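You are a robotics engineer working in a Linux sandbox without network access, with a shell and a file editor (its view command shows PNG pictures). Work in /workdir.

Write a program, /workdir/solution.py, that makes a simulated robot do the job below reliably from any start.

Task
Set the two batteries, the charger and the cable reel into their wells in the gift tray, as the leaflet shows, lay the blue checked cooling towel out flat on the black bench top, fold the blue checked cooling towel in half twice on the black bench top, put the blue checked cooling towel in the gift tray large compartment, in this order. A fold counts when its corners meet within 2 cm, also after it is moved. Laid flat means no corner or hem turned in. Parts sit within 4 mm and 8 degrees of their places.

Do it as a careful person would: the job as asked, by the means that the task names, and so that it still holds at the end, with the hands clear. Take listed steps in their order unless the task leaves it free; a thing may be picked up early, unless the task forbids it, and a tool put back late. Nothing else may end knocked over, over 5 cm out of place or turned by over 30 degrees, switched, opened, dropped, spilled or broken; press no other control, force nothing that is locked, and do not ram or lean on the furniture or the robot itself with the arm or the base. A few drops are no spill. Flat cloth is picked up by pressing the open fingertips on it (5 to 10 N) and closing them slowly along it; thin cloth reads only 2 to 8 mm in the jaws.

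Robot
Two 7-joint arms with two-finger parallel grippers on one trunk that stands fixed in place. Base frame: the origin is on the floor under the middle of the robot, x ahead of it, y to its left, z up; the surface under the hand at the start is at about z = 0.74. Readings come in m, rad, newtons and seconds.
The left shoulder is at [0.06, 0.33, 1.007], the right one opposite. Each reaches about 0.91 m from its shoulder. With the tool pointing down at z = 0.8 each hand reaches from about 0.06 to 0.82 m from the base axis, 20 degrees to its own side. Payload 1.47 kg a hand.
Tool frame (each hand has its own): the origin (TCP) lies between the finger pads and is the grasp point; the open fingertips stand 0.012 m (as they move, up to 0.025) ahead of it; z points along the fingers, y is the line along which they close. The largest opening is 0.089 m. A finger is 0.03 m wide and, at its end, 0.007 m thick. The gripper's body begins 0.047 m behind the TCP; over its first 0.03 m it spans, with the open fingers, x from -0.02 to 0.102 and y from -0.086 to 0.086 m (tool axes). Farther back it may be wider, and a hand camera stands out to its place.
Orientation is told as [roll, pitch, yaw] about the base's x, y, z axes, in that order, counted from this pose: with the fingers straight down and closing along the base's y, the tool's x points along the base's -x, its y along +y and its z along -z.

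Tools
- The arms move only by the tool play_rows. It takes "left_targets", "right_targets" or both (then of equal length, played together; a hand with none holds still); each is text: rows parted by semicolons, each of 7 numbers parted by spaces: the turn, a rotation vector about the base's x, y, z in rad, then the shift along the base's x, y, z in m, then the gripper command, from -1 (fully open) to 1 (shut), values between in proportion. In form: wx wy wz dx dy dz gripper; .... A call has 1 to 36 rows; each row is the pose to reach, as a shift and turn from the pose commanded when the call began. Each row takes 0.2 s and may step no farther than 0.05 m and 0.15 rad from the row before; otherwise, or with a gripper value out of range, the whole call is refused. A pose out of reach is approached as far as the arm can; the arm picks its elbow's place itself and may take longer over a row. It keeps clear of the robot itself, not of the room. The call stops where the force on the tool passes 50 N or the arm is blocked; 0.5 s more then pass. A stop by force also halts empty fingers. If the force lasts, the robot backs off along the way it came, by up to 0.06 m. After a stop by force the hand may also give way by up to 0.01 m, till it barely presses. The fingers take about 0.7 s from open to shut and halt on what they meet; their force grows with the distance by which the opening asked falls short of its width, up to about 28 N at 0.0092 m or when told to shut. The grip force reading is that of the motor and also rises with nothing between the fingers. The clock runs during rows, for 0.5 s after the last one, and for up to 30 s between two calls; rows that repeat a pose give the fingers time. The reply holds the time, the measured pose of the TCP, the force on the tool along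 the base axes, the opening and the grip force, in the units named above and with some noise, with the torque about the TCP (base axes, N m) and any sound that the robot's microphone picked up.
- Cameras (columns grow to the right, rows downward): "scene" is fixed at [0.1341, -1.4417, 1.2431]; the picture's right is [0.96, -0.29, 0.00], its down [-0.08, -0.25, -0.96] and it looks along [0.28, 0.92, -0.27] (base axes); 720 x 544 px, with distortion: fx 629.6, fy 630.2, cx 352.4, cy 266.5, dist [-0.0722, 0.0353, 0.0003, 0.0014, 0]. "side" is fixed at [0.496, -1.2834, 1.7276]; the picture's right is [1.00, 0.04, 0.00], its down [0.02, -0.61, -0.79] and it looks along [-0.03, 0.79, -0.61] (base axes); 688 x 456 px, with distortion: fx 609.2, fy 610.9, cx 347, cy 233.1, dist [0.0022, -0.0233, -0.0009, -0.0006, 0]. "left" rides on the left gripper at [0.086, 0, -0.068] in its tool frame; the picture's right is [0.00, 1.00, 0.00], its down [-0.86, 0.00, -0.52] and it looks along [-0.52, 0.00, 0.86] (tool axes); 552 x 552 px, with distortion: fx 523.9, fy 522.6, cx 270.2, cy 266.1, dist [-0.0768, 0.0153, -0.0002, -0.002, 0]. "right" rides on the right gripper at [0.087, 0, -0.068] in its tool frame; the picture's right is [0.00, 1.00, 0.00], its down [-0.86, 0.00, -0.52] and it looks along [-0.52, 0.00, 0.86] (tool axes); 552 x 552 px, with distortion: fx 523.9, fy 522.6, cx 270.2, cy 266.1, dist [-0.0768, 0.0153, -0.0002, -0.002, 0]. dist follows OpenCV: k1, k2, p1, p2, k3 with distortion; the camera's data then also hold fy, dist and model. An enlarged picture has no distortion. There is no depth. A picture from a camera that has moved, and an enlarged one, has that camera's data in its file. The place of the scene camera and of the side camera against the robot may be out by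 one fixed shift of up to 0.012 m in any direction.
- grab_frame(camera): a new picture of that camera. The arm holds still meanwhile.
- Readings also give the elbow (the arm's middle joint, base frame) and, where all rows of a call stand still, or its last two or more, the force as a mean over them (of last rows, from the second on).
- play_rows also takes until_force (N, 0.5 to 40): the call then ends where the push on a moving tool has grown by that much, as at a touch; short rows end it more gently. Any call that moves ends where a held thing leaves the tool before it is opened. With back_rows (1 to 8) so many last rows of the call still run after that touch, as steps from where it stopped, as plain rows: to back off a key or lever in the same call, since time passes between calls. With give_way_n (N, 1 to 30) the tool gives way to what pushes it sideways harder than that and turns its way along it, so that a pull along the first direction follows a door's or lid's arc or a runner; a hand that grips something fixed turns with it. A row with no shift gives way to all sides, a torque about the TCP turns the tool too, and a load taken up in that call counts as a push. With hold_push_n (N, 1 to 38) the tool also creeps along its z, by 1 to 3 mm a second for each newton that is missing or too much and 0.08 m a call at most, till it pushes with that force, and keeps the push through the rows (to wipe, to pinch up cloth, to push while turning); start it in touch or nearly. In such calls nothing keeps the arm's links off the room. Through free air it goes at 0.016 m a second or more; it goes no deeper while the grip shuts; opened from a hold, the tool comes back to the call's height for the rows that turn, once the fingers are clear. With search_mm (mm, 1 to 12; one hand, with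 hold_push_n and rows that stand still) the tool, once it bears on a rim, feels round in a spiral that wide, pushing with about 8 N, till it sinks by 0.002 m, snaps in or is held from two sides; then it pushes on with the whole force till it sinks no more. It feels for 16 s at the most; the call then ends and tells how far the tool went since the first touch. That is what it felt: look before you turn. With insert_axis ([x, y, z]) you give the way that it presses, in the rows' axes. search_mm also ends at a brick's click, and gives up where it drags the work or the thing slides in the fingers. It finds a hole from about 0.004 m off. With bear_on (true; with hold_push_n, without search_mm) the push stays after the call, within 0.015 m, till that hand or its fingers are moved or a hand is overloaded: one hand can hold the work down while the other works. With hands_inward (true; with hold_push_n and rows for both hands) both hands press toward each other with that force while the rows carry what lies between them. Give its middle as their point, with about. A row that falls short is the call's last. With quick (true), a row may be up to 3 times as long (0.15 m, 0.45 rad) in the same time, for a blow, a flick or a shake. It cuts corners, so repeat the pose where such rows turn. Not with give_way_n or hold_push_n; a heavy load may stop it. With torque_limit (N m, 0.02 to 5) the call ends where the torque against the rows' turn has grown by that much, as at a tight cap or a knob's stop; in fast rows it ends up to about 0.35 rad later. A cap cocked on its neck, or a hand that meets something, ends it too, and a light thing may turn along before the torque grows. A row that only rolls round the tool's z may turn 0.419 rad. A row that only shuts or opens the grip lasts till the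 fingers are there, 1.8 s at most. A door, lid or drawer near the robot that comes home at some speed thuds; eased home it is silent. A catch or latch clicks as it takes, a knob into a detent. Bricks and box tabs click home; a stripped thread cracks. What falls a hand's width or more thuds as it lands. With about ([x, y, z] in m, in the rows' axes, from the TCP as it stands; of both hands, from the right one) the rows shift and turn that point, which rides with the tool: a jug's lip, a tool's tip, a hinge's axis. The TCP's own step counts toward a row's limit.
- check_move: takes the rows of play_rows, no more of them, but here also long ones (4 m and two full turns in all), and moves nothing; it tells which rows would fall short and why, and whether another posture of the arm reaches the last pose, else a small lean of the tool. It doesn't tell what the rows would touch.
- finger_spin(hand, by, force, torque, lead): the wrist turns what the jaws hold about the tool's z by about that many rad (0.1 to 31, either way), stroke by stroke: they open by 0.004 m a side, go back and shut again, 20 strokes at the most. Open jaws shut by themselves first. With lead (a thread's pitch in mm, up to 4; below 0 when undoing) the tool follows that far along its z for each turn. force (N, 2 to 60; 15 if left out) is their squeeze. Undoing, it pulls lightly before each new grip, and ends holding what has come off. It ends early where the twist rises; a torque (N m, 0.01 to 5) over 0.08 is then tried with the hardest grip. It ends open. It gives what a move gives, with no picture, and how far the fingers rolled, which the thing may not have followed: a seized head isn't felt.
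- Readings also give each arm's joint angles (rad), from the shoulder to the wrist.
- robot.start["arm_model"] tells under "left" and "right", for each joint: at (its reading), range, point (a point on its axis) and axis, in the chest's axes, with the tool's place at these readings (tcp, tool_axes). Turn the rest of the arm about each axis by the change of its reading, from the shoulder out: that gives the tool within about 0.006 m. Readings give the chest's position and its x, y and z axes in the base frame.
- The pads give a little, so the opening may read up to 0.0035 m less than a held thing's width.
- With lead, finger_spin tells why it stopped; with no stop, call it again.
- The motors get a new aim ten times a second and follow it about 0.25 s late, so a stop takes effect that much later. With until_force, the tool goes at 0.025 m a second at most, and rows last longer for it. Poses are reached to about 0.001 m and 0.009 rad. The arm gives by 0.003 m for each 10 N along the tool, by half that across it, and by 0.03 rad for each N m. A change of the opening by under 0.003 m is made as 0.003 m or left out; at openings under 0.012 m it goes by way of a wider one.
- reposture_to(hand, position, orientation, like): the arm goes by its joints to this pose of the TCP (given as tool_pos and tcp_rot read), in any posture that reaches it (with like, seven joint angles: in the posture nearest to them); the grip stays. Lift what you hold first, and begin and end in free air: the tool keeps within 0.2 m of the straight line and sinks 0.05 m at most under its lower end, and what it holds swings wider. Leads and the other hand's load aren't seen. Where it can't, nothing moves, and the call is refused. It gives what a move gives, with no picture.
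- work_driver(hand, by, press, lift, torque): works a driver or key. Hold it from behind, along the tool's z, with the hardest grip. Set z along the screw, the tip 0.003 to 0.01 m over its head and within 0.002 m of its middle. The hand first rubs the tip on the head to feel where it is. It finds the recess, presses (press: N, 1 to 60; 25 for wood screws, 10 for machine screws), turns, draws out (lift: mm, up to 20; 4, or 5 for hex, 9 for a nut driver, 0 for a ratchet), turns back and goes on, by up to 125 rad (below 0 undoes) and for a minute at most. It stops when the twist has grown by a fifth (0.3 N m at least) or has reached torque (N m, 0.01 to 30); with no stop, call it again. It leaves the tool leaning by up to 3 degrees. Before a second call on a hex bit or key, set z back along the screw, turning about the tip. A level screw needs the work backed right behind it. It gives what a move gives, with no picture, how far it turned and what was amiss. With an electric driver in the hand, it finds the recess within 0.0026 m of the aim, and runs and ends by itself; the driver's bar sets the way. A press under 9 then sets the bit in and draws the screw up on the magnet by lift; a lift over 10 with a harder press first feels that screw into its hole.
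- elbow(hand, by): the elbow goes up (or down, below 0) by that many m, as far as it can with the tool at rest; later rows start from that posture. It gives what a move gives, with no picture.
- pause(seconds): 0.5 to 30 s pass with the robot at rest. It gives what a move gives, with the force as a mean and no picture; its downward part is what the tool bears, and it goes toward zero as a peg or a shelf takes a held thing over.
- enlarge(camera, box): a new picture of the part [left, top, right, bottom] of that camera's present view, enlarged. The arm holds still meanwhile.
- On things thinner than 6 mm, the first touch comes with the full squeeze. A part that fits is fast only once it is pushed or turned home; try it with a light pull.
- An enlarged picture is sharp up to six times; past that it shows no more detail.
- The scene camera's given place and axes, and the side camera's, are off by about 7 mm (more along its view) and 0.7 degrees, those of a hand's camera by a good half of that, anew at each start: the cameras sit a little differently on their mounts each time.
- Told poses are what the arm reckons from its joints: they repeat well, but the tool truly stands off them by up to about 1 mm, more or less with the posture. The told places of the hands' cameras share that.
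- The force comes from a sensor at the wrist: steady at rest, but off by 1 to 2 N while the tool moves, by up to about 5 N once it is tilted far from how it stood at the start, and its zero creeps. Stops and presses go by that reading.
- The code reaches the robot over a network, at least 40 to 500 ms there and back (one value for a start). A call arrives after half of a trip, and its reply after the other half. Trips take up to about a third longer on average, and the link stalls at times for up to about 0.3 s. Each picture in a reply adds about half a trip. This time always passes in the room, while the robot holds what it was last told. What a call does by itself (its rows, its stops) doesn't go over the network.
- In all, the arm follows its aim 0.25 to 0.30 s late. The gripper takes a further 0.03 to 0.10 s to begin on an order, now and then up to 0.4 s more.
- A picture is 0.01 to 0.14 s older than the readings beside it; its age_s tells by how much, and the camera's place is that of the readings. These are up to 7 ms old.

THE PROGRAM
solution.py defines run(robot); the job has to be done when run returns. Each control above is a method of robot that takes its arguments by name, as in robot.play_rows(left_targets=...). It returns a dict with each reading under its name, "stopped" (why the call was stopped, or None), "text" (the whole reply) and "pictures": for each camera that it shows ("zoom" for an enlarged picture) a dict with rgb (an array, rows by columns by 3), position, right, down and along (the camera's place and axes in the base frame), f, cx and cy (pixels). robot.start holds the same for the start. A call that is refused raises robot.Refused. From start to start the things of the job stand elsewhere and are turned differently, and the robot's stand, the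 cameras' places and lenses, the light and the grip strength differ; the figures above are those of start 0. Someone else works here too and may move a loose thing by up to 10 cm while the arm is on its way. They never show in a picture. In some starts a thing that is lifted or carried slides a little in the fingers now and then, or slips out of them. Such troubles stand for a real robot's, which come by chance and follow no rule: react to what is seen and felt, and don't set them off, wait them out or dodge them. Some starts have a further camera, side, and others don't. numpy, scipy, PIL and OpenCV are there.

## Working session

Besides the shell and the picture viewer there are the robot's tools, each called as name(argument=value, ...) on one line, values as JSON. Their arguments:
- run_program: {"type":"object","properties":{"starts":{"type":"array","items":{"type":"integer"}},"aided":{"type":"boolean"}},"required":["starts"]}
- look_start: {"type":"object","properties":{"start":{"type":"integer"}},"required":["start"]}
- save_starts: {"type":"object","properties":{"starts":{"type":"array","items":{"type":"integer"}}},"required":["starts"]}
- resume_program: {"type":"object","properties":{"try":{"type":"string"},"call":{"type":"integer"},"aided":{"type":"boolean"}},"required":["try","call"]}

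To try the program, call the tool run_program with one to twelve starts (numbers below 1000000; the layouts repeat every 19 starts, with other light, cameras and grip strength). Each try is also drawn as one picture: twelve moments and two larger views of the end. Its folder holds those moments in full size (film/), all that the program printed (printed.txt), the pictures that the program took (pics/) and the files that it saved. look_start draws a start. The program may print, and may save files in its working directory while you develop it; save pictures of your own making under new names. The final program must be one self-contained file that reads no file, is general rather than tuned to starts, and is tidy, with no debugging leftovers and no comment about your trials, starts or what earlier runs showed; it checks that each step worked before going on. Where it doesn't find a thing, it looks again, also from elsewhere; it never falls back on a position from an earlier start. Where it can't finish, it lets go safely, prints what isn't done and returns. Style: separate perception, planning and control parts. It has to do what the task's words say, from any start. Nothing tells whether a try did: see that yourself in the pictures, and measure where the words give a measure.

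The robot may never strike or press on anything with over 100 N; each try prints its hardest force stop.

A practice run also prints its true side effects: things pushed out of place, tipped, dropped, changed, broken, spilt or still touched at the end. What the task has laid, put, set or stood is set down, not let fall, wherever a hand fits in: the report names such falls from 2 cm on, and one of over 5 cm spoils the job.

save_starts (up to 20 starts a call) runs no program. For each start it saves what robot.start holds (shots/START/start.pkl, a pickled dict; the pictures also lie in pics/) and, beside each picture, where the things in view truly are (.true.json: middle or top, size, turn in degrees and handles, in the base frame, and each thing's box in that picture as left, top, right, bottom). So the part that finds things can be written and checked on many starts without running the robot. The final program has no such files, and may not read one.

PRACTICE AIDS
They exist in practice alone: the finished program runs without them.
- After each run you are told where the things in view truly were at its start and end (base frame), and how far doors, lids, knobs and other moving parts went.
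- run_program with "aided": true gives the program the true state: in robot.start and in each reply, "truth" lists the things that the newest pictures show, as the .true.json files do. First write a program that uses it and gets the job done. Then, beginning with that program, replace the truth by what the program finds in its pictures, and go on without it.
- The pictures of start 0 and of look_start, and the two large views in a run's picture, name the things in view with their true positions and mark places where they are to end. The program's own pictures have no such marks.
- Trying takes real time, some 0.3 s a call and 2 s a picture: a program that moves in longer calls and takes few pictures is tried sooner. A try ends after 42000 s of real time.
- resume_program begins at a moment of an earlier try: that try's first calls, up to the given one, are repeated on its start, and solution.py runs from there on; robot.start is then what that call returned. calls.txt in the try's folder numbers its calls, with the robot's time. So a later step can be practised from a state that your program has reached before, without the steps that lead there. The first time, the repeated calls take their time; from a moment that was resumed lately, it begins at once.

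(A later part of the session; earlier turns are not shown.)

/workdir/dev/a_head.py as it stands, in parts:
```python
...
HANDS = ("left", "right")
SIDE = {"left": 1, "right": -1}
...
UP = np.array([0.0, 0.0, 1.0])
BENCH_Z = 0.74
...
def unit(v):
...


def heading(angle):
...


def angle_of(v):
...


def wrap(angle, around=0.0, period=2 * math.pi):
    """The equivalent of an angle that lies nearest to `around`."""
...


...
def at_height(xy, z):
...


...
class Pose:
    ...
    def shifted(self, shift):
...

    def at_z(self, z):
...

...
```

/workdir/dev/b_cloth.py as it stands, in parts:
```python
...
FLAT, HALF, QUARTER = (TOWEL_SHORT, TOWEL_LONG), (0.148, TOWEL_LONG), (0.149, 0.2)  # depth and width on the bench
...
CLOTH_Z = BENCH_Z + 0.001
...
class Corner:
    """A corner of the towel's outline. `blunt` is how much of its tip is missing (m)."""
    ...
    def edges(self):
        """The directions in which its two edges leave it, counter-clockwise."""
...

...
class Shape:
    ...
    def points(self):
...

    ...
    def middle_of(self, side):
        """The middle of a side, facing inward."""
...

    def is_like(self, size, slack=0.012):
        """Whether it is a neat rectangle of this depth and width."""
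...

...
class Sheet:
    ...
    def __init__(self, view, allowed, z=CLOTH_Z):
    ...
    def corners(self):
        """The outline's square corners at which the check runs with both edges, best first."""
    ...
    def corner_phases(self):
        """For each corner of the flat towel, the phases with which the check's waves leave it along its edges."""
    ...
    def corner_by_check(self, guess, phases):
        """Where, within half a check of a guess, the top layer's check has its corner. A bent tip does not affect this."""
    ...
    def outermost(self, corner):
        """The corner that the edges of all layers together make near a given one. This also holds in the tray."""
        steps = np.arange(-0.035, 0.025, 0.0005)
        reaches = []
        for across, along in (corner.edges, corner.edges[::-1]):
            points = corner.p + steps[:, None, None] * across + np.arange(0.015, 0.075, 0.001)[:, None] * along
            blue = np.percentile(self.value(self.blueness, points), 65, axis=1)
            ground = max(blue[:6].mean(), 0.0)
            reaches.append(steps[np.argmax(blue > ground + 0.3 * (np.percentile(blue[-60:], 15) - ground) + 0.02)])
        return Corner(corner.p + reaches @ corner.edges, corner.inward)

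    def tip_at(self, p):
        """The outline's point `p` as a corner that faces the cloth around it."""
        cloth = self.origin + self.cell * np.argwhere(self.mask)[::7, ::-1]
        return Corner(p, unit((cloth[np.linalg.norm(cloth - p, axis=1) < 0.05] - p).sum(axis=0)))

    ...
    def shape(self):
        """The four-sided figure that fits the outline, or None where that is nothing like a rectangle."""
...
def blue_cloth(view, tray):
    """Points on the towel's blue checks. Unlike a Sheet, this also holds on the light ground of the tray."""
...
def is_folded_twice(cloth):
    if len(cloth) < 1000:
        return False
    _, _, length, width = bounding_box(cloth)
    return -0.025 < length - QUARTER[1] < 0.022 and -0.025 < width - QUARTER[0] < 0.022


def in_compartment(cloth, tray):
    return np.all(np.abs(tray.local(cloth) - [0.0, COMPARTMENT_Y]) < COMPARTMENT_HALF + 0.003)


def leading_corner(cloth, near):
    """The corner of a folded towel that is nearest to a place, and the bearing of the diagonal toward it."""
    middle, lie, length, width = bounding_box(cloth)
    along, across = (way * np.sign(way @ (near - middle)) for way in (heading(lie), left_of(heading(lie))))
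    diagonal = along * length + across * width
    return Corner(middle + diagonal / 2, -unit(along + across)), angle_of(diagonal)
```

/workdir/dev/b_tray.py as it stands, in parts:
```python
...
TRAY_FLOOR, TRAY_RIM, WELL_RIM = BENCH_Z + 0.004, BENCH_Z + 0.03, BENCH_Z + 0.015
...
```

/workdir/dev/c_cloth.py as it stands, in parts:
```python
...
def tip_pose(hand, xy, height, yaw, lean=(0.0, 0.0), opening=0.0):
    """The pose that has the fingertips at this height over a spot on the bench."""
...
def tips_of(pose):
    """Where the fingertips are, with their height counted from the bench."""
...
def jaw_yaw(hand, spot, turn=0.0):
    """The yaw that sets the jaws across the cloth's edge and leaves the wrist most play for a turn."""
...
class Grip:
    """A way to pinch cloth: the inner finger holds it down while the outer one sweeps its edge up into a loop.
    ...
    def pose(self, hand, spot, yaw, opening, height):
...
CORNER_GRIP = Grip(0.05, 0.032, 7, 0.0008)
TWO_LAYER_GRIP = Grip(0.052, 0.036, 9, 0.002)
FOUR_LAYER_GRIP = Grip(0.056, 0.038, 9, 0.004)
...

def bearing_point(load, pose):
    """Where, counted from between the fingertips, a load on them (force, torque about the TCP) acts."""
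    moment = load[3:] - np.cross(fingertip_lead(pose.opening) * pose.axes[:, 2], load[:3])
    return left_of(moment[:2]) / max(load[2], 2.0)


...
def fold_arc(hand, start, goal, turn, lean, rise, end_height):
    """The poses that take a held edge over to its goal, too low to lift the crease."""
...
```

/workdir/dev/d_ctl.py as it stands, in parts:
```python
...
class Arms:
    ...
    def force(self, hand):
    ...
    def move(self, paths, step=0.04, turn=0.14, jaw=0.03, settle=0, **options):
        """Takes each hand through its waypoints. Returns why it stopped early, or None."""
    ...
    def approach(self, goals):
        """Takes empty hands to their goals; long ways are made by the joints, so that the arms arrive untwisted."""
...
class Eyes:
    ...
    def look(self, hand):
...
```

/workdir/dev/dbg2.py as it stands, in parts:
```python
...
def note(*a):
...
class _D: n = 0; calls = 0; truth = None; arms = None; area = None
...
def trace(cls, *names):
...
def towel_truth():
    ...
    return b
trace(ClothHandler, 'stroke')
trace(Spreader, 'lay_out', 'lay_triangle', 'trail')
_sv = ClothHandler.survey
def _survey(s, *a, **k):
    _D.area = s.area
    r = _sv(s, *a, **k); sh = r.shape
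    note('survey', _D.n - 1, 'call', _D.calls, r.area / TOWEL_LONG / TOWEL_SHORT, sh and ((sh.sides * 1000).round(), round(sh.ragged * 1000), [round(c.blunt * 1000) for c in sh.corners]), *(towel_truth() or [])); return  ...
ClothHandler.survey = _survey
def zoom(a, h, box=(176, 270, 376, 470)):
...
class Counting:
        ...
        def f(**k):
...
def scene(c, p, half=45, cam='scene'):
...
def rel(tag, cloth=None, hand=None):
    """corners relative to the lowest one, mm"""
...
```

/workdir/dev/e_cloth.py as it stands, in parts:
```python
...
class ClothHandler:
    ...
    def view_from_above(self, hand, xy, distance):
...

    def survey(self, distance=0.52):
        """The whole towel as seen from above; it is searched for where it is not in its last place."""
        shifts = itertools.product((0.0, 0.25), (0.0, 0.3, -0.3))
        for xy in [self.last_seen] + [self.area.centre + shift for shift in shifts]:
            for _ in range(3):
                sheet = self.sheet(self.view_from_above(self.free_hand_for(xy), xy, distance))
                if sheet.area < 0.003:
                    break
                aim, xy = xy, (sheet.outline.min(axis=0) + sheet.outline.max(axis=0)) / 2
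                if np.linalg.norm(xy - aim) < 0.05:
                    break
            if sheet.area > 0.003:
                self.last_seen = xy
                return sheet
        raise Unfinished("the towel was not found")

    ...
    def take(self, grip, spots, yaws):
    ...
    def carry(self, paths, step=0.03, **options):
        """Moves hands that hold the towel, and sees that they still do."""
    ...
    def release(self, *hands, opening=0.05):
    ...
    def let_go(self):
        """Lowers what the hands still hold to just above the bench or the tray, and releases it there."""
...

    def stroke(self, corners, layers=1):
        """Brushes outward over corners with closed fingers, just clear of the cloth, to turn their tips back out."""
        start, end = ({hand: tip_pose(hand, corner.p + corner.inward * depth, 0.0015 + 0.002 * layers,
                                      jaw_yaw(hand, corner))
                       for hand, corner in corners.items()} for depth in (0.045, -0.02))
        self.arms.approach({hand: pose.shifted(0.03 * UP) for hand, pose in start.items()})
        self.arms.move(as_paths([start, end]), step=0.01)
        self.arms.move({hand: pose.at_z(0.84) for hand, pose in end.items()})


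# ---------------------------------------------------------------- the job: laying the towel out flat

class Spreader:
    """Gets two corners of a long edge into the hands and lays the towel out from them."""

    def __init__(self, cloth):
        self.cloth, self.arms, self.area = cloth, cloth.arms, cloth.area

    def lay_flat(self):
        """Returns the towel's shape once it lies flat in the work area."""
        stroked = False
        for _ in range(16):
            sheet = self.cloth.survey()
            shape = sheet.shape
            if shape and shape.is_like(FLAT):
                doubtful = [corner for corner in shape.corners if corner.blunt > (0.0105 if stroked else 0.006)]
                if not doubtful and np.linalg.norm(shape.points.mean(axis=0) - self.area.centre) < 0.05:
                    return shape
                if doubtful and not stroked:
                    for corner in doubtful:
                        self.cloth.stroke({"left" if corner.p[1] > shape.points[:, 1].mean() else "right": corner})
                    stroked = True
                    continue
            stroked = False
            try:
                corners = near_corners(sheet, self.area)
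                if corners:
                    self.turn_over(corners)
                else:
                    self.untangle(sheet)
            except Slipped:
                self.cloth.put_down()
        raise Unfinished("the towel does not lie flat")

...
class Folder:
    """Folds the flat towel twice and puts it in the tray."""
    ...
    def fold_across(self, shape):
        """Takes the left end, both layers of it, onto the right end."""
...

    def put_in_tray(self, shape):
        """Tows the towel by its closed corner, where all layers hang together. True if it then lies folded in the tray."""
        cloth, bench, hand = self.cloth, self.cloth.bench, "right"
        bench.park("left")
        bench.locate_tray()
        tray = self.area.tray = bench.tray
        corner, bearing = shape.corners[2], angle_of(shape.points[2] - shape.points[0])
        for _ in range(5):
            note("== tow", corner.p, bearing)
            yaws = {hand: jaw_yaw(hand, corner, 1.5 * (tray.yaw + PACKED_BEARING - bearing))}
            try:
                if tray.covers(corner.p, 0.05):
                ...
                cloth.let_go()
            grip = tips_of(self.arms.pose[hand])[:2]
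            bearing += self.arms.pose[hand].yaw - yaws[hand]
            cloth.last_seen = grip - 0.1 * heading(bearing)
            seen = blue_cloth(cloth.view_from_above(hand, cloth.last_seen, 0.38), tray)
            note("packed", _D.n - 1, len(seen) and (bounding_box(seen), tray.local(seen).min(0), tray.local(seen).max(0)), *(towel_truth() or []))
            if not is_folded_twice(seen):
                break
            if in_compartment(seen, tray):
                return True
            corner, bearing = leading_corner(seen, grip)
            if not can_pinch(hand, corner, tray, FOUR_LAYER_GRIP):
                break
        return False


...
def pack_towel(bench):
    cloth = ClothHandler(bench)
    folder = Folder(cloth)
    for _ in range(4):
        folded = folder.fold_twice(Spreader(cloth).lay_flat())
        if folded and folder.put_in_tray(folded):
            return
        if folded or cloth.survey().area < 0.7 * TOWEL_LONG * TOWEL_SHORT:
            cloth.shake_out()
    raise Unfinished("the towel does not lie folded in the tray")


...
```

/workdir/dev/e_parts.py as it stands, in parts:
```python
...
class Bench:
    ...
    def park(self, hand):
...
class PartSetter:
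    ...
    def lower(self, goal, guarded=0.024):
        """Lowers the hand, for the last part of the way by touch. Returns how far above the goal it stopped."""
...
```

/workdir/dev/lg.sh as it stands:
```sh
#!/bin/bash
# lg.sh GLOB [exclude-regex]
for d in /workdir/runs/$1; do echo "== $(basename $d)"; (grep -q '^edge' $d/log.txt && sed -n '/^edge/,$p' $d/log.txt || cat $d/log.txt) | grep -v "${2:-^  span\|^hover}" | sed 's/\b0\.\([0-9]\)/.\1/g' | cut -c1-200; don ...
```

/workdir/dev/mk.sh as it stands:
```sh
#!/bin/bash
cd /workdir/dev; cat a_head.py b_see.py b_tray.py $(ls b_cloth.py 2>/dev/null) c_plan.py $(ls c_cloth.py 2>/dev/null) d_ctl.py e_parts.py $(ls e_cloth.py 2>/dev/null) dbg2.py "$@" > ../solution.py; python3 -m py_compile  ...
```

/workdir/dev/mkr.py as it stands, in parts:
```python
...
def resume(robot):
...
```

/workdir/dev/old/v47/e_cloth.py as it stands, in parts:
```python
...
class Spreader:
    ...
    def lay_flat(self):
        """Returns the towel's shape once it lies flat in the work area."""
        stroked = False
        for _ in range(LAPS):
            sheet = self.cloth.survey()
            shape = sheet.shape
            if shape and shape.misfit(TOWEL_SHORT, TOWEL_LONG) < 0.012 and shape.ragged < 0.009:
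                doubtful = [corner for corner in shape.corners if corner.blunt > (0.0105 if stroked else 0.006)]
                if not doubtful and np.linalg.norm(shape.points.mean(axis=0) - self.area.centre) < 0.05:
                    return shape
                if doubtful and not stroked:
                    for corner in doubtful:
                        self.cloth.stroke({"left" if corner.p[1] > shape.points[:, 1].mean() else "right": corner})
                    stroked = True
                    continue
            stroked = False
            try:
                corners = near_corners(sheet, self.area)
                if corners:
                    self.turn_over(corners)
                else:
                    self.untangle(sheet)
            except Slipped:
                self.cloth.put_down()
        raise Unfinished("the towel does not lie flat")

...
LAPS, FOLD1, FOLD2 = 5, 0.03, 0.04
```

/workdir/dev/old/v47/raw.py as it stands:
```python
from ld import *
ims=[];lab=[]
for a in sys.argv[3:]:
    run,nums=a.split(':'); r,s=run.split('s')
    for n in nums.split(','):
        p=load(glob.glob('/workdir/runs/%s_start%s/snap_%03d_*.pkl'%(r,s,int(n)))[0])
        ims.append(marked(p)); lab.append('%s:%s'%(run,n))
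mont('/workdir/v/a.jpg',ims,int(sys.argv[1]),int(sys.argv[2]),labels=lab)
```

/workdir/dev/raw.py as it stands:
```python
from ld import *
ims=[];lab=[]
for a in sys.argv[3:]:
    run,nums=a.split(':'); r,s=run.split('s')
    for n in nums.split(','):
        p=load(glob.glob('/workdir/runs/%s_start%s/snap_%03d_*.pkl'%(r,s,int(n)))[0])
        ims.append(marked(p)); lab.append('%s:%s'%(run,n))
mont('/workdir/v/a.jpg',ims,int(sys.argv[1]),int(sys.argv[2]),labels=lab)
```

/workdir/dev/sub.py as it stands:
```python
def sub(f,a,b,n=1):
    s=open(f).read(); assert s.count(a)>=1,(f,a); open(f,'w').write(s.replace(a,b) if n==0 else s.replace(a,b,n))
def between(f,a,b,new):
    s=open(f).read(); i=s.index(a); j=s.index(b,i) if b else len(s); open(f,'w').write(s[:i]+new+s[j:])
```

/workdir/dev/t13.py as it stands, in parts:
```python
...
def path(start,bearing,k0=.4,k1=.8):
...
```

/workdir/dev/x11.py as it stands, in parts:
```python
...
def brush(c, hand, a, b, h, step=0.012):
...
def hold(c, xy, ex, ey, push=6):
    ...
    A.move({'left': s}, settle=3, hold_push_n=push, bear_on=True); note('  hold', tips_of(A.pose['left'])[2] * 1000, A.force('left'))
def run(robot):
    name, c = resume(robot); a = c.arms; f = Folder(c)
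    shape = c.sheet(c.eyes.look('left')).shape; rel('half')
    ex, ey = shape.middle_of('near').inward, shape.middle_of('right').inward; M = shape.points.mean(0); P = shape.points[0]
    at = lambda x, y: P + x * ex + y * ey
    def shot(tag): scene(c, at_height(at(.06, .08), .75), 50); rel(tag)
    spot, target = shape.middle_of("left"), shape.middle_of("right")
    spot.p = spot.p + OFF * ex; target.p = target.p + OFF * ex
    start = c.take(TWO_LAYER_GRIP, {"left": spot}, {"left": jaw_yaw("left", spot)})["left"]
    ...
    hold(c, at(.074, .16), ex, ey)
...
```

View /workdir/v/a.jpg

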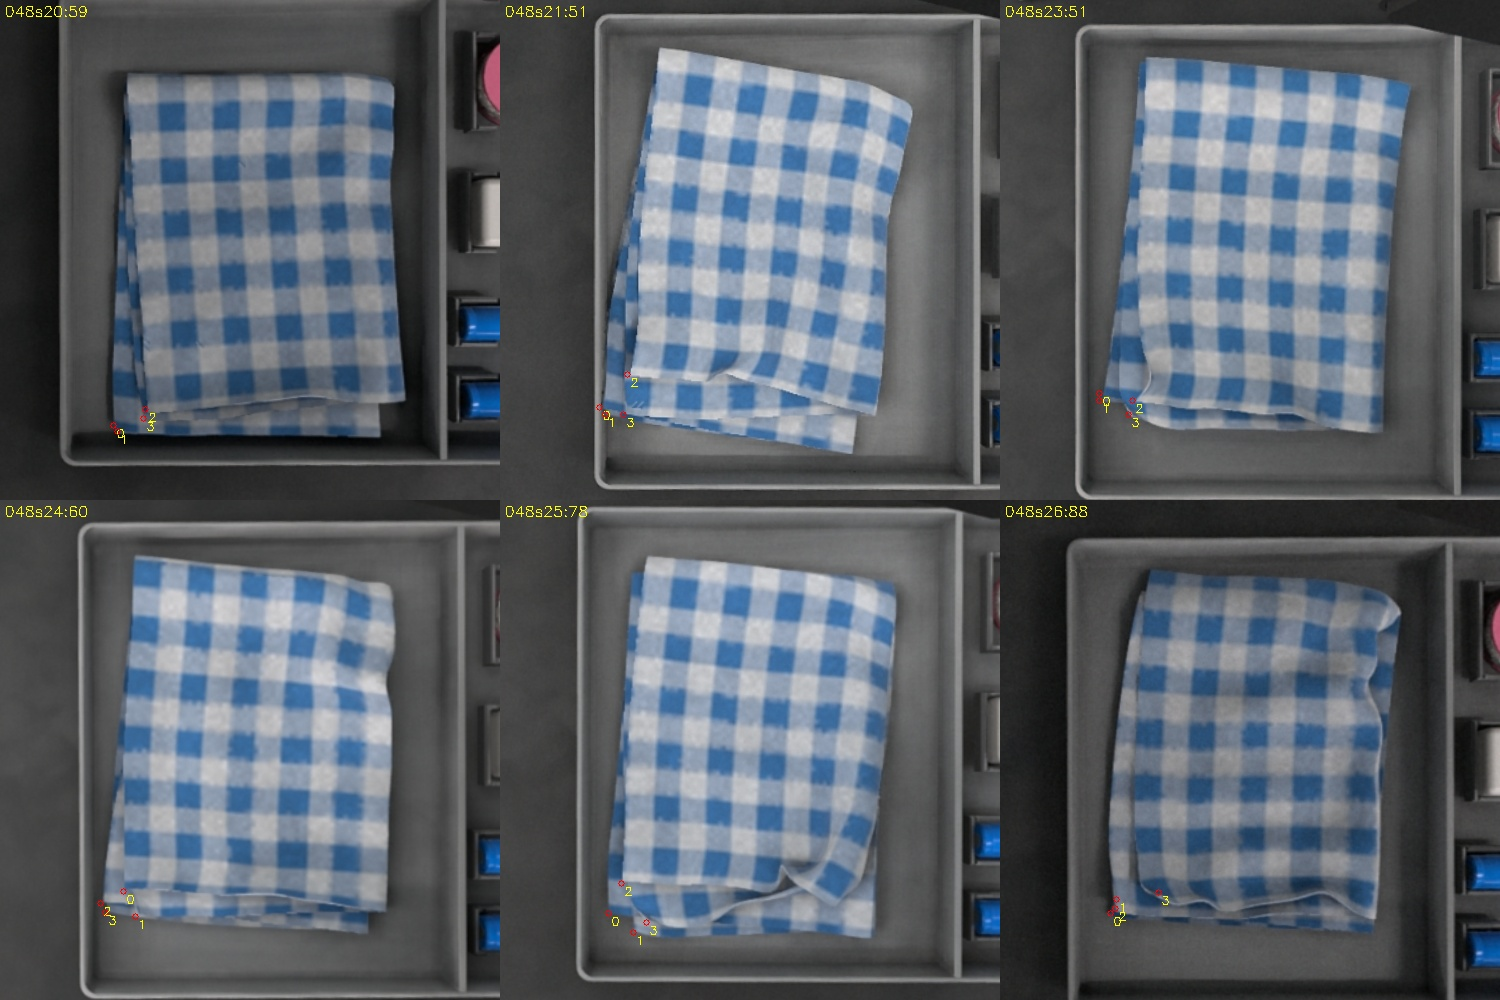

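```bash
cd /workdir/dev; python3 - <<'E'
from sub import *
sub('b_cloth.py','np.arange(0.015, 0.075, 0.001)[:, None] * along','np.arange(0.012, 0.047, 0.001)[:, None] * along')
sub('b_cloth.py','''    def tip_at(self, p):''','''    def stack_at(self, guess, phases):
        """At a corner where layers lie on each other: the top layer's corner and the outermost one."""
        outer = self.outermost(guess)
        top = self.corner_by_check(replace(outer, p=outer.p + 0.01 * outer.edges.sum(axis=0)), phases)
        return top, self.outermost(top)

    def tip_at(self, p):''')
sub('c_cloth.py','''def bearing_point(load, pose):''','''SMOOTHING_GRIP = Grip(0.014, 0.066, 3, -0.003)  # the inner finger bears, the outer one passes just over the cloth


def smoothing_path(hand, corner, shift, height, sweep):
    """The poses that slide the top layer by a shift, hold it there and pass the outer finger over its corner."""
    grip, yaw = SMOOTHING_GRIP, jaw_yaw(hand, corner)
    stations = [(share, grip.opening) for share in np.linspace(0, 1, 6)]
    stations += [(1.0, opening) for opening in np.linspace(grip.opening, 0.086, 11)[1:] if sweep]
    return [grip.pose(hand, replace(corner, p=corner.p + share * shift), yaw, opening, height) for share, opening in stations]


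def offset_to_lower(top, outer, noted=None):
    """How far the top layer's corner has to go to lie on the lower one, which was `noted` before it was covered."""
    showing = top.edges @ (outer.p - top.p)
    hidden = np.maximum(top.edges @ (noted.p - top.p), 0.0) if noted else np.zeros(2)
    return np.where(showing < -0.003, showing + 0.001, hidden) @ top.edges


def bearing_point(load, pose):''')
sub('e_cloth.py','''

# ---------------------------------------------------------------- the job: laying the towel out flat''','''
    def smooth(self, corners, shifts, layers, sweep=True):
        """Slides the top layer at some corners, each by its shift, and turns their tips back out."""
        def paths(heights):
            return {hand: smoothing_path(hand, corner, shifts[hand], heights[hand], sweep) for hand, corner in corners.items()}

        arms, push = self.arms, SMOOTHING_GRIP.push
        starts = {hand: path[0] for hand, path in paths(dict.fromkeys(corners, 0.004 + 0.0015 * layers)).items()}
        arms.approach({hand: pose.shifted(0.03 * UP) for hand, pose in starts.items()})
        arms.move(starts, step=0.01, settle=2)
        arms.move(starts, settle=4, hold_push_n=push)
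        note("  press", *[(tips_of(arms.pose[h])[2] * 1000, arms.force(h)) for h in corners])
        arms.move(paths({hand: tips_of(arms.pose[hand])[2] for hand in corners}), settle=1, hold_push_n=push)
        note("  slid", *[(tips_of(arms.pose[h])[2] * 1000, arms.force(h)) for h in corners])
        arms.move({hand: arms.pose[hand].at_z(0.84) for hand in corners})


# ---------------------------------------------------------------- the job: laying the towel out flat''')
s=open('x11.py').read(); i=s.index('def run(robot):')
open('x13.py','w').write(s[:i]+'''mm = lambda v: (np.asarray(v) * 1000).round().astype(int)
def tips(tag):
    t = [t for t in _D.truth or [] if 'towel' in t['name']][0]; note(tag, _D.n - 1, *mm(t['own_corners']))
def run(robot):
    name, c = resume(robot); a = c.arms; f = Folder(c)
    ph = {k: -v * 2 * math.pi / 30 for k, v in dict(right=-3.1, far=6.6, left=12.3, near=-7.2).items()}
    PH = [np.array([ph[p], ph[q]]) for p, q in (('near', 'right'), ('right', 'far'), ('far', 'left'), ('left', 'near'))]
    sheet = c.sheet(c.eyes.look('left'), .7435); shape = sheet.shape; M = c.last_seen = shape.points.mean(0)
    T = np.array([t for t in _D.truth if 'towel' in t['name']][0]['own_corners'])
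    noted = {'right': Corner(T[1, :2] - .003, shape.corners[0].inward), 'left': Corner(T[2, :2], shape.corners[3].inward)}
    for k in range(3):
        st = {'right': sheet.stack_at(shape.corners[0], PH[1][::-1]), 'left': sheet.stack_at(shape.corners[3], PH[2][::-1])}
        sh = {h: offset_to_lower(*st[h], noted[h]) for h in st}
        tips('half'); note('  shifts', *[(h, mm(st[h][0].p), mm(sh[h])) for h in sh])
        if k == 2 or k and max(map(np.linalg.norm, sh.values())) < .004: break
        c.smooth({h: st[h][0] for h in st}, sh, 2)
        c.bench.park('right'); sheet = c.sheet(c.view_from_above('left', M, .45), .7435); shape = sheet.shape
    base = st['right'][0]
    ex, ey = shape.middle_of('near').inward, shape.middle_of('right').inward; P = shape.points[0]
    at = lambda x, y: P + x * ex + y * ey
    def shot(tag): scene(c, at_height(at(.06, .08), .75), 50); rel(tag)
    f.fold_across(shape); shot('folded')
    hold(c, at(.074, .16), ex, ey)
    for k, (p, q) in enumerate((((.074, .085), (.074, -.015)), ((.085, .09), (.15, -.012)), ((.06, .085), (-.008, -.012)))):
        brush(c, 'right', at(*p), at(*q), .007)
    a.move({'left': a.pose['left'].at_z(.85)}); c.bench.park('left')
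    def align(guess, noted, xy, z, sweep, layers):
        for k in range(3):
            sheet = c.sheet(c.view_from_above('right', xy, .36), z); rel('stack')
            top, outer = sheet.stack_at(guess, PH[3][::-1]); s = offset_to_lower(top, outer, noted); note('  shift', mm(top.p), mm(s), top.score)
            if k == 2 or np.linalg.norm(s) < .005: break
            c.smooth({'right': top}, {'right': s}, layers, sweep); guess = outer
        return sheet
    sheet = align(base, base, at(.06, .08), .746, False, 4)
    f.put_in_tray(sheet.shape); tray = c.area.tray
    seen = blue_cloth(c.eyes.look('right'), tray)
    guess, _ = leading_corner(seen, tray.points([-.2, .2, 0])[:2])
    align(guess, None, tray.points([-.02, .06, 0])[:2], .75, False, 7)
''')
E
python3 mkr.py x13.py 048s21:244 048s23:242 048s25:248 048s20:337
```

```text
(no output)
```

resume_program(try="048_start25", call=248, aided=true)

```text
start 25: the program ran to its end; ended at 688 s after 124 calls; force stops 1, the hardest at 62 N; side effects: none; picture: runs/060_start25/film.png
truly, at the start (base frame, m): gift battery middle [0.492, 0.223, 0.749], turned -96.0 degrees; gift battery middle [0.323, -0.044, 0.749], turned -94.0 degrees; charger middle [0.321, -0.263, 0.751], turned 9.0 degrees; cable reel middle [0.473, 0.092, 0.749], turned -98.0 degrees; blue checked cooling towel middle [0.56, 0.485, 0.757], its own corners [[0.533, 0.569, 0.741], [0.462, 0.522, 0.741], [0.642, 0.403, 0.749], [0.724, 0.524, 0.741]], 32% lying open; black bench top top [0.62, 0.13, 0.74], turned 90.0 degrees; gift tray large compartment top [0.51, -0.141, 0.744], turned -90.0 degrees; gift tray middle [0.51, -0.19, 0.755], turned -90.0 degrees
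truly, at the end (base frame, m): gift battery middle [0.405, -0.275, 0.754], turned 3.0 degrees; gift battery middle [0.446, -0.274, 0.754], turned 3.0 degrees; charger middle [0.507, -0.271, 0.755], turned -88.0 degrees; cable reel middle [0.578, -0.268, 0.753], turned -98.0 degrees; blue checked cooling towel middle [0.484, -0.136, 0.755], its own corners [[0.398, -0.127, 0.791], [0.378, -0.105, 0.764], [0.41, -0.037, 0.745], [0.373, -0.15, 0.772]], 28% lying open; black bench top top [0.62, 0.13, 0.74], turned 90.0 degrees; gift tray large compartment top [0.491, -0.122, 0.744], turned -87.0 degrees; gift tray middle [0.493, -0.171, 0.755], turned -87.0 degrees; leaflet middle [0.77, -0.144, 0.873], turned -93.0 degrees
```

```bash
cd /workdir/dev; ./lg.sh '060_*' 'touch\|^  f' | cut -c1-170
```

```text
== 060_start25
048s25
half 0 [308  23 745] [318  19 741] [291 413 743] [272 404 741]
  shifts (right [305  17] [10  1]) (left [269 413] [22  0])
  press (3.698 [.62 .13 1.79]) (3.106 [ .37 -.18  1.41])
  slid (3.570 [1.9 1.5 3.1]) (2.970 [ 1.1 -1.3  2.6])
half 1 [314  22 748] [318  20 742] [291 413 741] [293 410 743]
  shifts (right [312  19] [3 0]) (left [291 388] [ 0 24])
  press (3.912 [.78 .32 .91]) (3.500 [ .06 -.39  1.99])
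  slid (3.269 [1.6 1.8 3.3]) (3.571 [ .6 -.9  2.6])
half 2 [316  23 747] [321  21 741] [291 413 741] [291 414 742]
  shifts (right [314  21] [1 0]) (left [289 419] [ 2 -6])
hover left 3 [.363 .423] [0. 0.] .000 .000
pinched 2.800
folded 4 [.309 .076] 4,-46,8 12,-55,1 -31,98,0 16,4,26 SPREAD 159
  hold 9.396 [ .36 -.39  7.02]
SHORT right [.465 .02  .771] -2.525 [0. 0.] [.448 .044 .774] -2.475 [ .011 -.043] (.641 .497 .122 1.979 -.031 .648 .105)
STOP stopped in row 2 (left hand): the force on the tool passed its limit at 62 N (the readings are from after the stop); the commanded pose is now the measured one 568.0
stack 5 [.322 .018] -9,-7,5 -8,-3,0 -26,35,0 44,-26,9 SPREAD 93
  shift [319  21] [-29  -7] 1.011
  press (7.100 [.89 .27 .83])
  slid (6.186 [1.4 .6 1.3])
stack 6 [.313 .02 ] 0,-9,4 1,-5,0 -41,46,0 39,-31,9 SPREAD 111
  shift [317   6] [-9 17] .838
  press (6.391 [.87 .21 .72])
  slid (5.507 [ 1.9 -1.6  4. ])
stack 7 [.308 .027] 4,-16,4 5,-12,0 -41,51,-1 33,-24,11 SPREAD 106
  shift [309  19] [-5 -6] .890
== tow [.473 .17 ] .578
hover right 10 [.473 .17 ] [0. 0.] .000 .000
pinched 10.400
packed 11 (([ .495 -.15 ] .034 .211 .177) [-.12  -.049] [.092 .129]) [[.418,-.146,.791],[.398,-.123,.764],[.433,-.057,.745],[.391,-.168,.772]] .280 
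stack 13 [ .41  -.123] 8,-22,50 -12,1,23 23,66,4 -19,-45,31 SPREAD 122
  shift [376 -45] [-42  23] .504
  press (10.300 [ .75 -.23  .72])
  slid (9.097 [ 2.2 -1.   .9])
stack 14 [ .39  -.106] 9,-22,50 -12,0,23 19,67,4 -17,-46,31 SPREAD 122
  shift [313  -7] [-35  33] .297
SHORT right [ .358 -.049  .779] -2.322 [ .088 -.082] [ .362 -.051  .793] -2.320 [ .079 -.086] (.667 .136 .042 2.450 .208 .571 -.288)
STOP stopped in row 5 (right hand): the held thing left the tool; the commanded pose is now the measured one 679.600 [ .359 -.047  .796]
  press (31.091 [ 2.7  -5.63 17.75])
  slid (31.391 [ 1.  -.2  .5])
stack 15 [ .39  -.105] 8,-22,50 -12,0,23 20,68,4 -17,-45,31 SPREAD 122
  shift [253  65] [-32  36] .326
```

```bash
cd /workdir/dev; ./lg.sh '060_*' 'xxx' | sed -n '12,26p' | cut -c1-170; python3 t16.py 3 460 .23 060s25:1,2; cp ../v/a.jpg ../v/b.jpg; python3 raw.py 2 460 060s25:3,4; python3 -c "
import cv2,numpy as np
a=cv2.imread('../v/b.jpg')[:460,:920];b=cv2.imread('../v/a.jpg')[:460,:920];cv2.imwrite('../v/a.jpg',np.hstack([a,b]))"
```

```text
  shifts (right [314  21] [1 0]) (left [289 419] [ 2 -6])
hover left 3 [.363 .423] [0. 0.] .000 .000
  touch (2.000 .772 11.000 8.223)
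pinched 2.800
folded 4 [.309 .076] 4,-46,8 12,-55,1 -31,98,0 16,4,26 SPREAD 159
  hold 9.396 [ .36 -.39  7.02]
  f [ .4 -.4  1.1]
SHORT right [.465 .02  .771] -2.525 [0. 0.] [.448 .044 .774] -2.475 [ .011 -.043] (.641 .497 .122 1.979 -.031 .648 .105)
  f [-15.3  31.7  -1.1]
STOP stopped in row 2 (left hand): the force on the tool passed its limit at 62 N (the readings are from after the stop); the commanded pose is now the measured one 568.0
  f [.2 .4 .4]
stack 5 [.322 .018] -9,-7,5 -8,-3,0 -26,35,0 44,-26,9 SPREAD 93
  shift [319  21] [-29  -7] 1.011
  press (7.100 [.89 .27 .83])
  slid (6.186 [1.4 .6 1.3])
```

View /workdir/v/a.jpg

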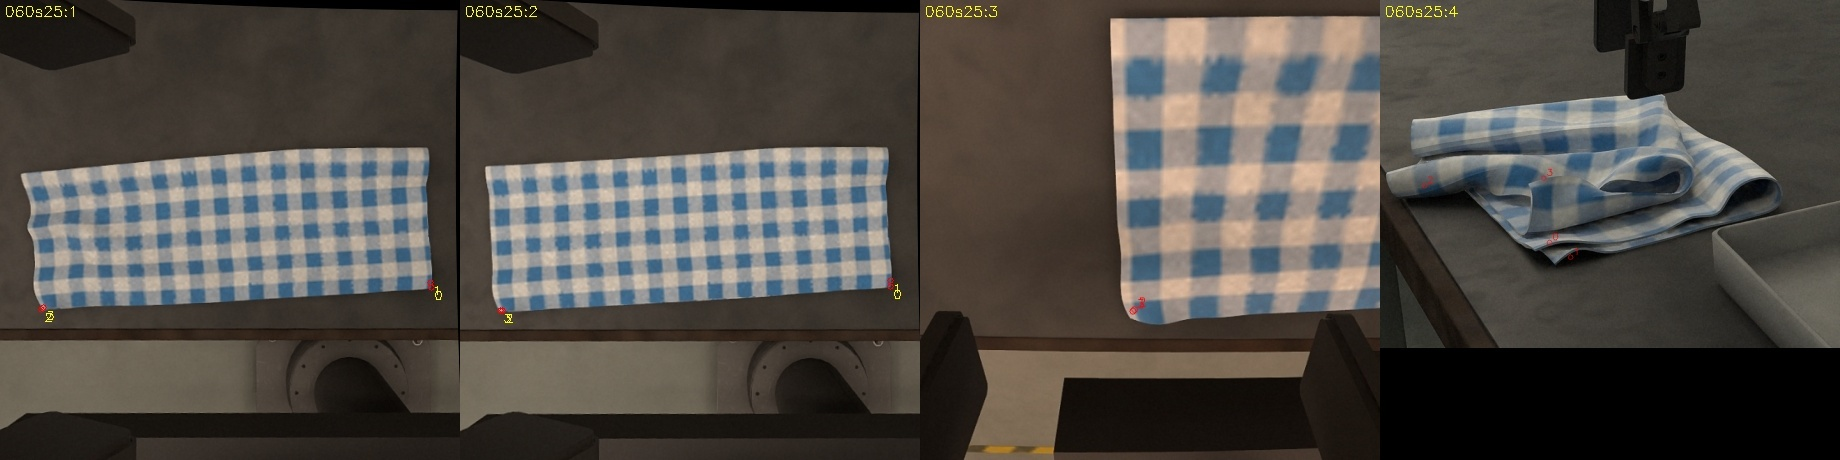

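```bash
cd /workdir/dev
python3 - <<'E'
from sub import *
sub('b_cloth.py','outer.p + 0.01 * outer.edges','outer.p + 0.007 * outer.edges')
sub('c_cloth.py','TWO_LAYER_GRIP = Grip(0.052, 0.036, 9, 0.002)','TWO_LAYER_GRIP = Grip(0.06, 0.044, 9, 0.002)')
sub('c_cloth.py','''def offset_to_lower(''','''def brushing_plan(corner):
    """For the towel folded twice, with this open corner: where the left hand holds it, and the right hand's strokes."""
    def at(depth, across):
        return corner.p + [depth, across] @ corner.edges

    across = corner.edges[1]
    hold = tip_pose("left", at(0.074, 0.16), 0.012, wrap(angle_of(-across), 1.5 * math.pi), 0.45 * across, 0.08)
    strokes = [(at(0.074, 0.085), at(0.074, -0.015)), (at(0.085, 0.09), at(0.15, -0.012)), (at(0.06, 0.085), at(-0.008, -0.012))]
    return hold, strokes


def offset_to_lower(''')
between('e_cloth.py','    def stroke(self, corners, layers=1):','    def smooth(','''    def brush(self, hand, start, end, gap):
        """Passes the closed fingers over the cloth, `gap` above the bench, to turn a hem back out."""
        arms, yaw = self.arms, jaw_yaw(hand, Corner(end, unit(start - end)))
        first = tip_pose(hand, start, gap, yaw)
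        arms.approach({hand: first.shifted(0.035 * UP)})
        arms.move({hand: first}, step=0.012)
        arms.move({hand: tip_pose(hand, end, gap, yaw)}, step=0.005, until_force=5)
        arms.move({hand: arms.pose[hand].at_z(0.84)})

''')
sub('e_cloth.py','''                    for corner in doubtful:
                        self.cloth.stroke({"left" if corner.p[1] > shape.points[:, 1].mean() else "right": corner})
''','''                    for corner in doubtful:
                        hand = "left" if corner.p[1] > shape.points[:, 1].mean() else "right"
                        self.cloth.smooth({hand: corner}, {hand: np.zeros(2)}, layers=1)
''')
sub('e_cloth.py','                    return shape\n','                    return sheet\n')
sub('e_cloth.py','''"""Returns the towel's shape once it lies flat in the work area."""''','''"""Returns the towel as seen once it lies flat in the work area."""''')
sub('e_cloth.py','def survey(self, distance=0.52):','def survey(self, distance=0.52, z=CLOTH_Z):')
sub('e_cloth.py','xy, distance))\n                if sheet.area < 0.003','xy, distance), z)\n                if sheet.area < 0.003')
between('e_cloth.py','    def __init__(self, cloth):\n        self.cloth, self.arms, self.area = cloth, cloth.arms, cloth.area\n\n    def fold_twice','    def put_in_tray','''    def __init__(self, cloth, flat):
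        self.cloth, self.arms, self.area = cloth, cloth.arms, cloth.area
        self.sheet, self.phases = flat, flat.corner_phases()

    def lies_like(self, size, slack):
        return bool(self.sheet.shape) and self.sheet.shape.is_like(size, slack)

    def fold_twice(self):
        """Whether the towel has come to lie folded twice with its corners together."""
        for fold, unfolded in ((self.fold_lengthwise, FLAT), (self.fold_across, HALF)):
            for _ in range(4):
                note("==", fold.__name__)
                if fold():
                    break
                if not self.lies_like(unfolded, 0.016):
                    return False
            else:
                return False
        return True

    def fold_lengthwise(self):
        """Takes the far corners onto the near ones."""
        cloth, sheet = self.cloth, self.sheet
        near_right, far_right, far_left, near_left = map(sheet.corner_by_check, sheet.shape.corners, self.phases)
        spots, targets = {"left": far_left, "right": far_right}, {"left": near_left, "right": near_right}
        turns = {hand: -SIDE[hand] * math.pi / 2 for hand in HANDS}
        short = 0.007 * sheet.shape.middle_of("near").inward
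        try:
            starts = cloth.take(CORNER_GRIP, spots, {hand: jaw_yaw(hand, spots[hand], turns[hand]) for hand in HANDS})
            cloth.carry({hand: fold_arc(hand, starts[hand], target.p + 0.03 * target.inward + short, turns[hand],
                                        np.zeros(2), 0.1, 0.012) for hand, target in targets.items()}, step=0.02)
            cloth.release(*HANDS, opening=0.04)
            cloth.last_seen = (sheet.shape.points.mean(axis=0) + sheet.shape.middle_of("near").p) / 2
        except Slipped:
            cloth.let_go()
        phases = {"left": self.phases[2], "right": self.phases[1]}
        return self.align(HALF, phases, targets, layers=2)

    def fold_across(self):
        """Takes the left end, both layers of it, onto the right end."""
        cloth, shape, grip = self.cloth, self.sheet.shape, TWO_LAYER_GRIP
        spot, target = shape.middle_of("left"), shape.middle_of("right")
        corner = self.sheet.outermost(shape.corners[0])
        turn = wrap(angle_of(-target.inward) - angle_of(spot.inward))
        try:
            start = cloth.take(grip, {"left": spot}, {"left": jaw_yaw("left", spot)})["left"]
            cloth.carry({"left": fold_arc("left", start, target.p + (grip.depth + 0.004) * target.inward, turn,
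                                          -0.3 * target.inward, 0.09, 0.02)}, step=0.025)
            cloth.release("left", opening=0.04)
            cloth.last_seen = (shape.points.mean(axis=0) + target.p) / 2
        except Slipped:
            cloth.let_go()
        self.sheet = cloth.survey(0.4)
        if not self.lies_like(QUARTER, 0.035):
            return False
        self.brush_flap(corner)
        return self.align(QUARTER, {"right": self.phases[3]}, {"right": corner}, layers=4)

    def brush_flap(self, corner):
        """The pinch leaves the flap's hem turned back: one hand holds the towel while the other brushes it out."""
        arms, (hold, strokes) = self.arms, brushing_plan(corner)
        arms.approach({"left": hold.shifted(0.05 * UP)})
        arms.move({"left": hold}, step=0.012)
        arms.move({"left": hold}, settle=3, hold_push_n=6, bear_on=True)
        for start, end in strokes:
            self.cloth.brush("right", start, end, 0.007)
        arms.move({"left": arms.pose["left"].at_z(0.85)})

    def align(self, size, phases, lower, layers):
        """Slides the corners that were turned over, known by their phases, onto the lower ones. True if they meet."""
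        for lap in range(5):
            self.sheet = self.cloth.survey(0.45 if size is HALF else 0.36, BENCH_Z + 0.0015 * layers)
            if not self.lies_like(size, 0.035):
                return False
            guesses = {"right": self.sheet.shape.corners[0], "left": self.sheet.shape.corners[3]}
            stacks = {hand: self.sheet.stack_at(guesses[hand], phases[hand][::-1]) for hand in lower}
            shifts = {hand: offset_to_lower(*stacks[hand], lower[hand]) for hand in lower}
            note("align", *[(h, mm(shifts[h]), stacks[h][0].score) for h in lower], tips())
            astray = [hand for hand in lower if np.linalg.norm(shifts[hand]) > 0.004 + 0.001 * lap or size is HALF and not lap]
            if not astray:
                return self.lies_like(size, 0.018)
            self.cloth.smooth({hand: stacks[hand][0] for hand in astray}, shifts, layers)
        return False

''')
sub('e_cloth.py','    def put_in_tray(self, shape):','    def put_in_tray(self):')
sub('e_cloth.py','cloth, bench, hand = self.cloth, self.cloth.bench, "right"\n','cloth, bench, shape, hand = self.cloth, self.cloth.bench, self.sheet.shape, "right"\n')
sub('e_cloth.py','''            if in_compartment(seen, tray):
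                return True
''','''            if in_compartment(seen, tray):
                return self.align_in_tray(hand, leading_corner(seen, grip - 0.3 * heading(bearing))[0])
''')
sub('e_cloth.py','''        return False


# ---------------------------------------------------------------- the whole job''','''        return False

    def align_in_tray(self, hand, corner):
        """Draws the flap, which the way into the tray shifts, back onto the open corner. True if the corners meet."""
        cloth = self.cloth
        for lap in range(5):
            sheet = cloth.sheet(cloth.view_from_above(hand, corner.p + 0.08 * corner.inward, 0.36), TRAY_FLOOR + 0.006)
            top, corner = sheet.stack_at(corner, self.phases[3][::-1])
            shift = offset_to_lower(top, corner)
            note("align tray", _D.n - 1, mm(shift), top.score, tips())
            if np.linalg.norm(shift) < 0.005 + 0.001 * lap:
                return True
            cloth.smooth({hand: top}, {hand: shift}, layers=7, sweep=False)
        return False


# ---------------------------------------------------------------- the whole job''')
sub('e_cloth.py','''    folder = Folder(cloth)
    for _ in range(4):
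        folded = folder.fold_twice(Spreader(cloth).lay_flat())
        if folded and folder.put_in_tray(folded):
''','''    for _ in range(LAPS):
        folder = Folder(cloth, Spreader(cloth).lay_flat())
        folded = folder.fold_twice()
        if folded and folder.put_in_tray():
''')
sub('dbg2.py',"trace(ClothHandler, 'stroke')\n",'''LAPS = 4
mm = lambda v: (np.asarray(v) * 1000).round().astype(int)
def tips():
    t = [t for t in _D.truth or [] if 'towel' in t['name']]
    if not t: return ''
    c = np.array(t[0]['own_corners']); D = np.linalg.norm(c[:, None] - c, axis=2); f = lambda v: '%d,%d,%d' % tuple(mm(v))
    if D.max() < .15: return ' '.join(f(v - [*c.mean(0)[:2], .741]) for v in c) + ' SPREAD %.0f' % (D.max() * 1000)
    o = np.argsort(c[:, 1]); return ' '.join('%d%d:%s z%d' % (*sorted(p), f(c[max(p)] - c[min(p)]), 1000 * c[p, 2].max() - 741) for p in (o[:2], o[2:]))
''')
sub('dbg2.py',"*(towel_truth() or [])); return r\nClothHandler.survey","*((towel_truth() or []) if r.area > .07 or not sh else [tips()])); return r\nClothHandler.survey")
open('x13.py','w').write('''def run(robot):
    name, c = resume(robot); a = c.arms; f = Folder.__new__(Folder); f.cloth, f.arms, f.area = c, a, c.area
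    ph = {k: -v * 2 * math.pi / 30 for k, v in dict(right=-3.1, far=6.6, left=12.3, near=-7.2).items()}
    f.phases = PH = [np.array([ph[p], ph[q]]) for p, q in (('near', 'right'), ('right', 'far'), ('far', 'left'), ('left', 'near'))]
    shape = c.sheet(c.eyes.look('left'), .7435).shape; c.last_seen = shape.points.mean(0)
    T = np.array([t for t in _D.truth if 'towel' in t['name']][0]['own_corners'])
    noted = {'right': Corner(T[1, :2] - .003, shape.corners[0].inward), 'left': Corner(T[2, :2], shape.corners[3].inward)}
    note(f.align(HALF, {'left': PH[2], 'right': PH[1]}, noted, 2) and f.fold_across() and f.put_in_tray())
''')
E
python3 mkr.py x13.py 048s21:244 048s23:242 048s25:248 048s20:337
```

```text
(no output)
```

resume_program(try="048_start25", call=248, aided=true)

```text
start 25: the program ran to its end; ended at 684 s after 126 calls; force stops 0; side effects: none; picture: runs/061_start25/film.png
truly, at the start (base frame, m): gift battery middle [0.492, 0.223, 0.749], turned -96.0 degrees; gift battery middle [0.323, -0.044, 0.749], turned -94.0 degrees; charger middle [0.321, -0.263, 0.751], turned 9.0 degrees; cable reel middle [0.473, 0.092, 0.749], turned -98.0 degrees; blue checked cooling towel middle [0.56, 0.485, 0.757], its own corners [[0.533, 0.569, 0.741], [0.462, 0.522, 0.741], [0.642, 0.403, 0.749], [0.724, 0.524, 0.741]], 32% lying open; black bench top top [0.62, 0.13, 0.74], turned 90.0 degrees; gift tray large compartment top [0.51, -0.141, 0.744], turned -90.0 degrees; gift tray middle [0.51, -0.19, 0.755], turned -90.0 degrees
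truly, at the end (base frame, m): gift battery middle [0.416, -0.29, 0.753], turned -1.0 degrees; gift battery middle [0.458, -0.29, 0.753], turned 0.0 degrees; charger middle [0.519, -0.29, 0.755], turned -90.0 degrees; cable reel middle [0.59, -0.291, 0.753], turned -100.0 degrees; blue checked cooling towel middle [0.513, -0.135, 0.748], its own corners [[0.426, -0.053, 0.752], [0.425, -0.053, 0.745], [0.417, -0.086, 0.751], [0.419, -0.071, 0.759]], 27% lying open; black bench top top [0.62, 0.13, 0.74], turned 90.0 degrees; gift tray large compartment top [0.51, -0.141, 0.744], turned -90.0 degrees; gift tray middle [0.51, -0.19, 0.755], turned -90.0 degrees; leaflet middle [0.77, -0.144, 0.873], turned -93.0 degrees
```

resume_program(try="048_start21", call=244, aided=true)

```text
start 21: the program ran to its end; ended at 689 s after 124 calls; force stops 0; side effects: none; picture: runs/062_start21/film.png
truly, at the start (base frame, m): gift battery middle [0.488, 0.038, 0.749], turned -98.0 degrees; gift battery middle [0.417, -0.225, 0.749], turned 79.0 degrees; charger middle [0.423, -0.382, 0.751], turned -110.0 degrees; cable reel middle [0.576, -0.104, 0.749], turned 63.0 degrees; blue checked cooling towel middle [0.65, 0.381, 0.758], its own corners [[0.583, 0.434, 0.741], [0.541, 0.366, 0.741], [0.757, 0.375, 0.742], [0.744, 0.485, 0.741]], 29% lying open; black bench top top [0.72, -0.02, 0.74], turned 90.0 degrees; gift tray large compartment top [0.61, -0.291, 0.744], turned -90.0 degrees; gift tray middle [0.61, -0.34, 0.755], turned -90.0 degrees; leaflet middle [0.905, -0.311, 0.873], turned -85.0 degrees
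truly, at the end (base frame, m): gift battery middle [0.558, -0.442, 0.753], turned 0.0 degrees; gift battery middle [0.516, -0.44, 0.754], turned -1.0 degrees; charger middle [0.619, -0.44, 0.755], turned -90.0 degrees; cable reel middle [0.689, -0.44, 0.753], turned 62.0 degrees; blue checked cooling towel middle [0.475, 0.022, 0.744], its own corners [[0.409, -0.075, 0.744], [0.411, -0.077, 0.744], [0.412, -0.067, 0.749], [0.419, -0.078, 0.749]], 26% lying open; black bench top top [0.72, -0.02, 0.74], turned 90.0 degrees; gift tray large compartment top [0.61, -0.291, 0.744], turned -90.0 degrees; gift tray middle [0.61, -0.34, 0.755], turned -90.0 degrees
```

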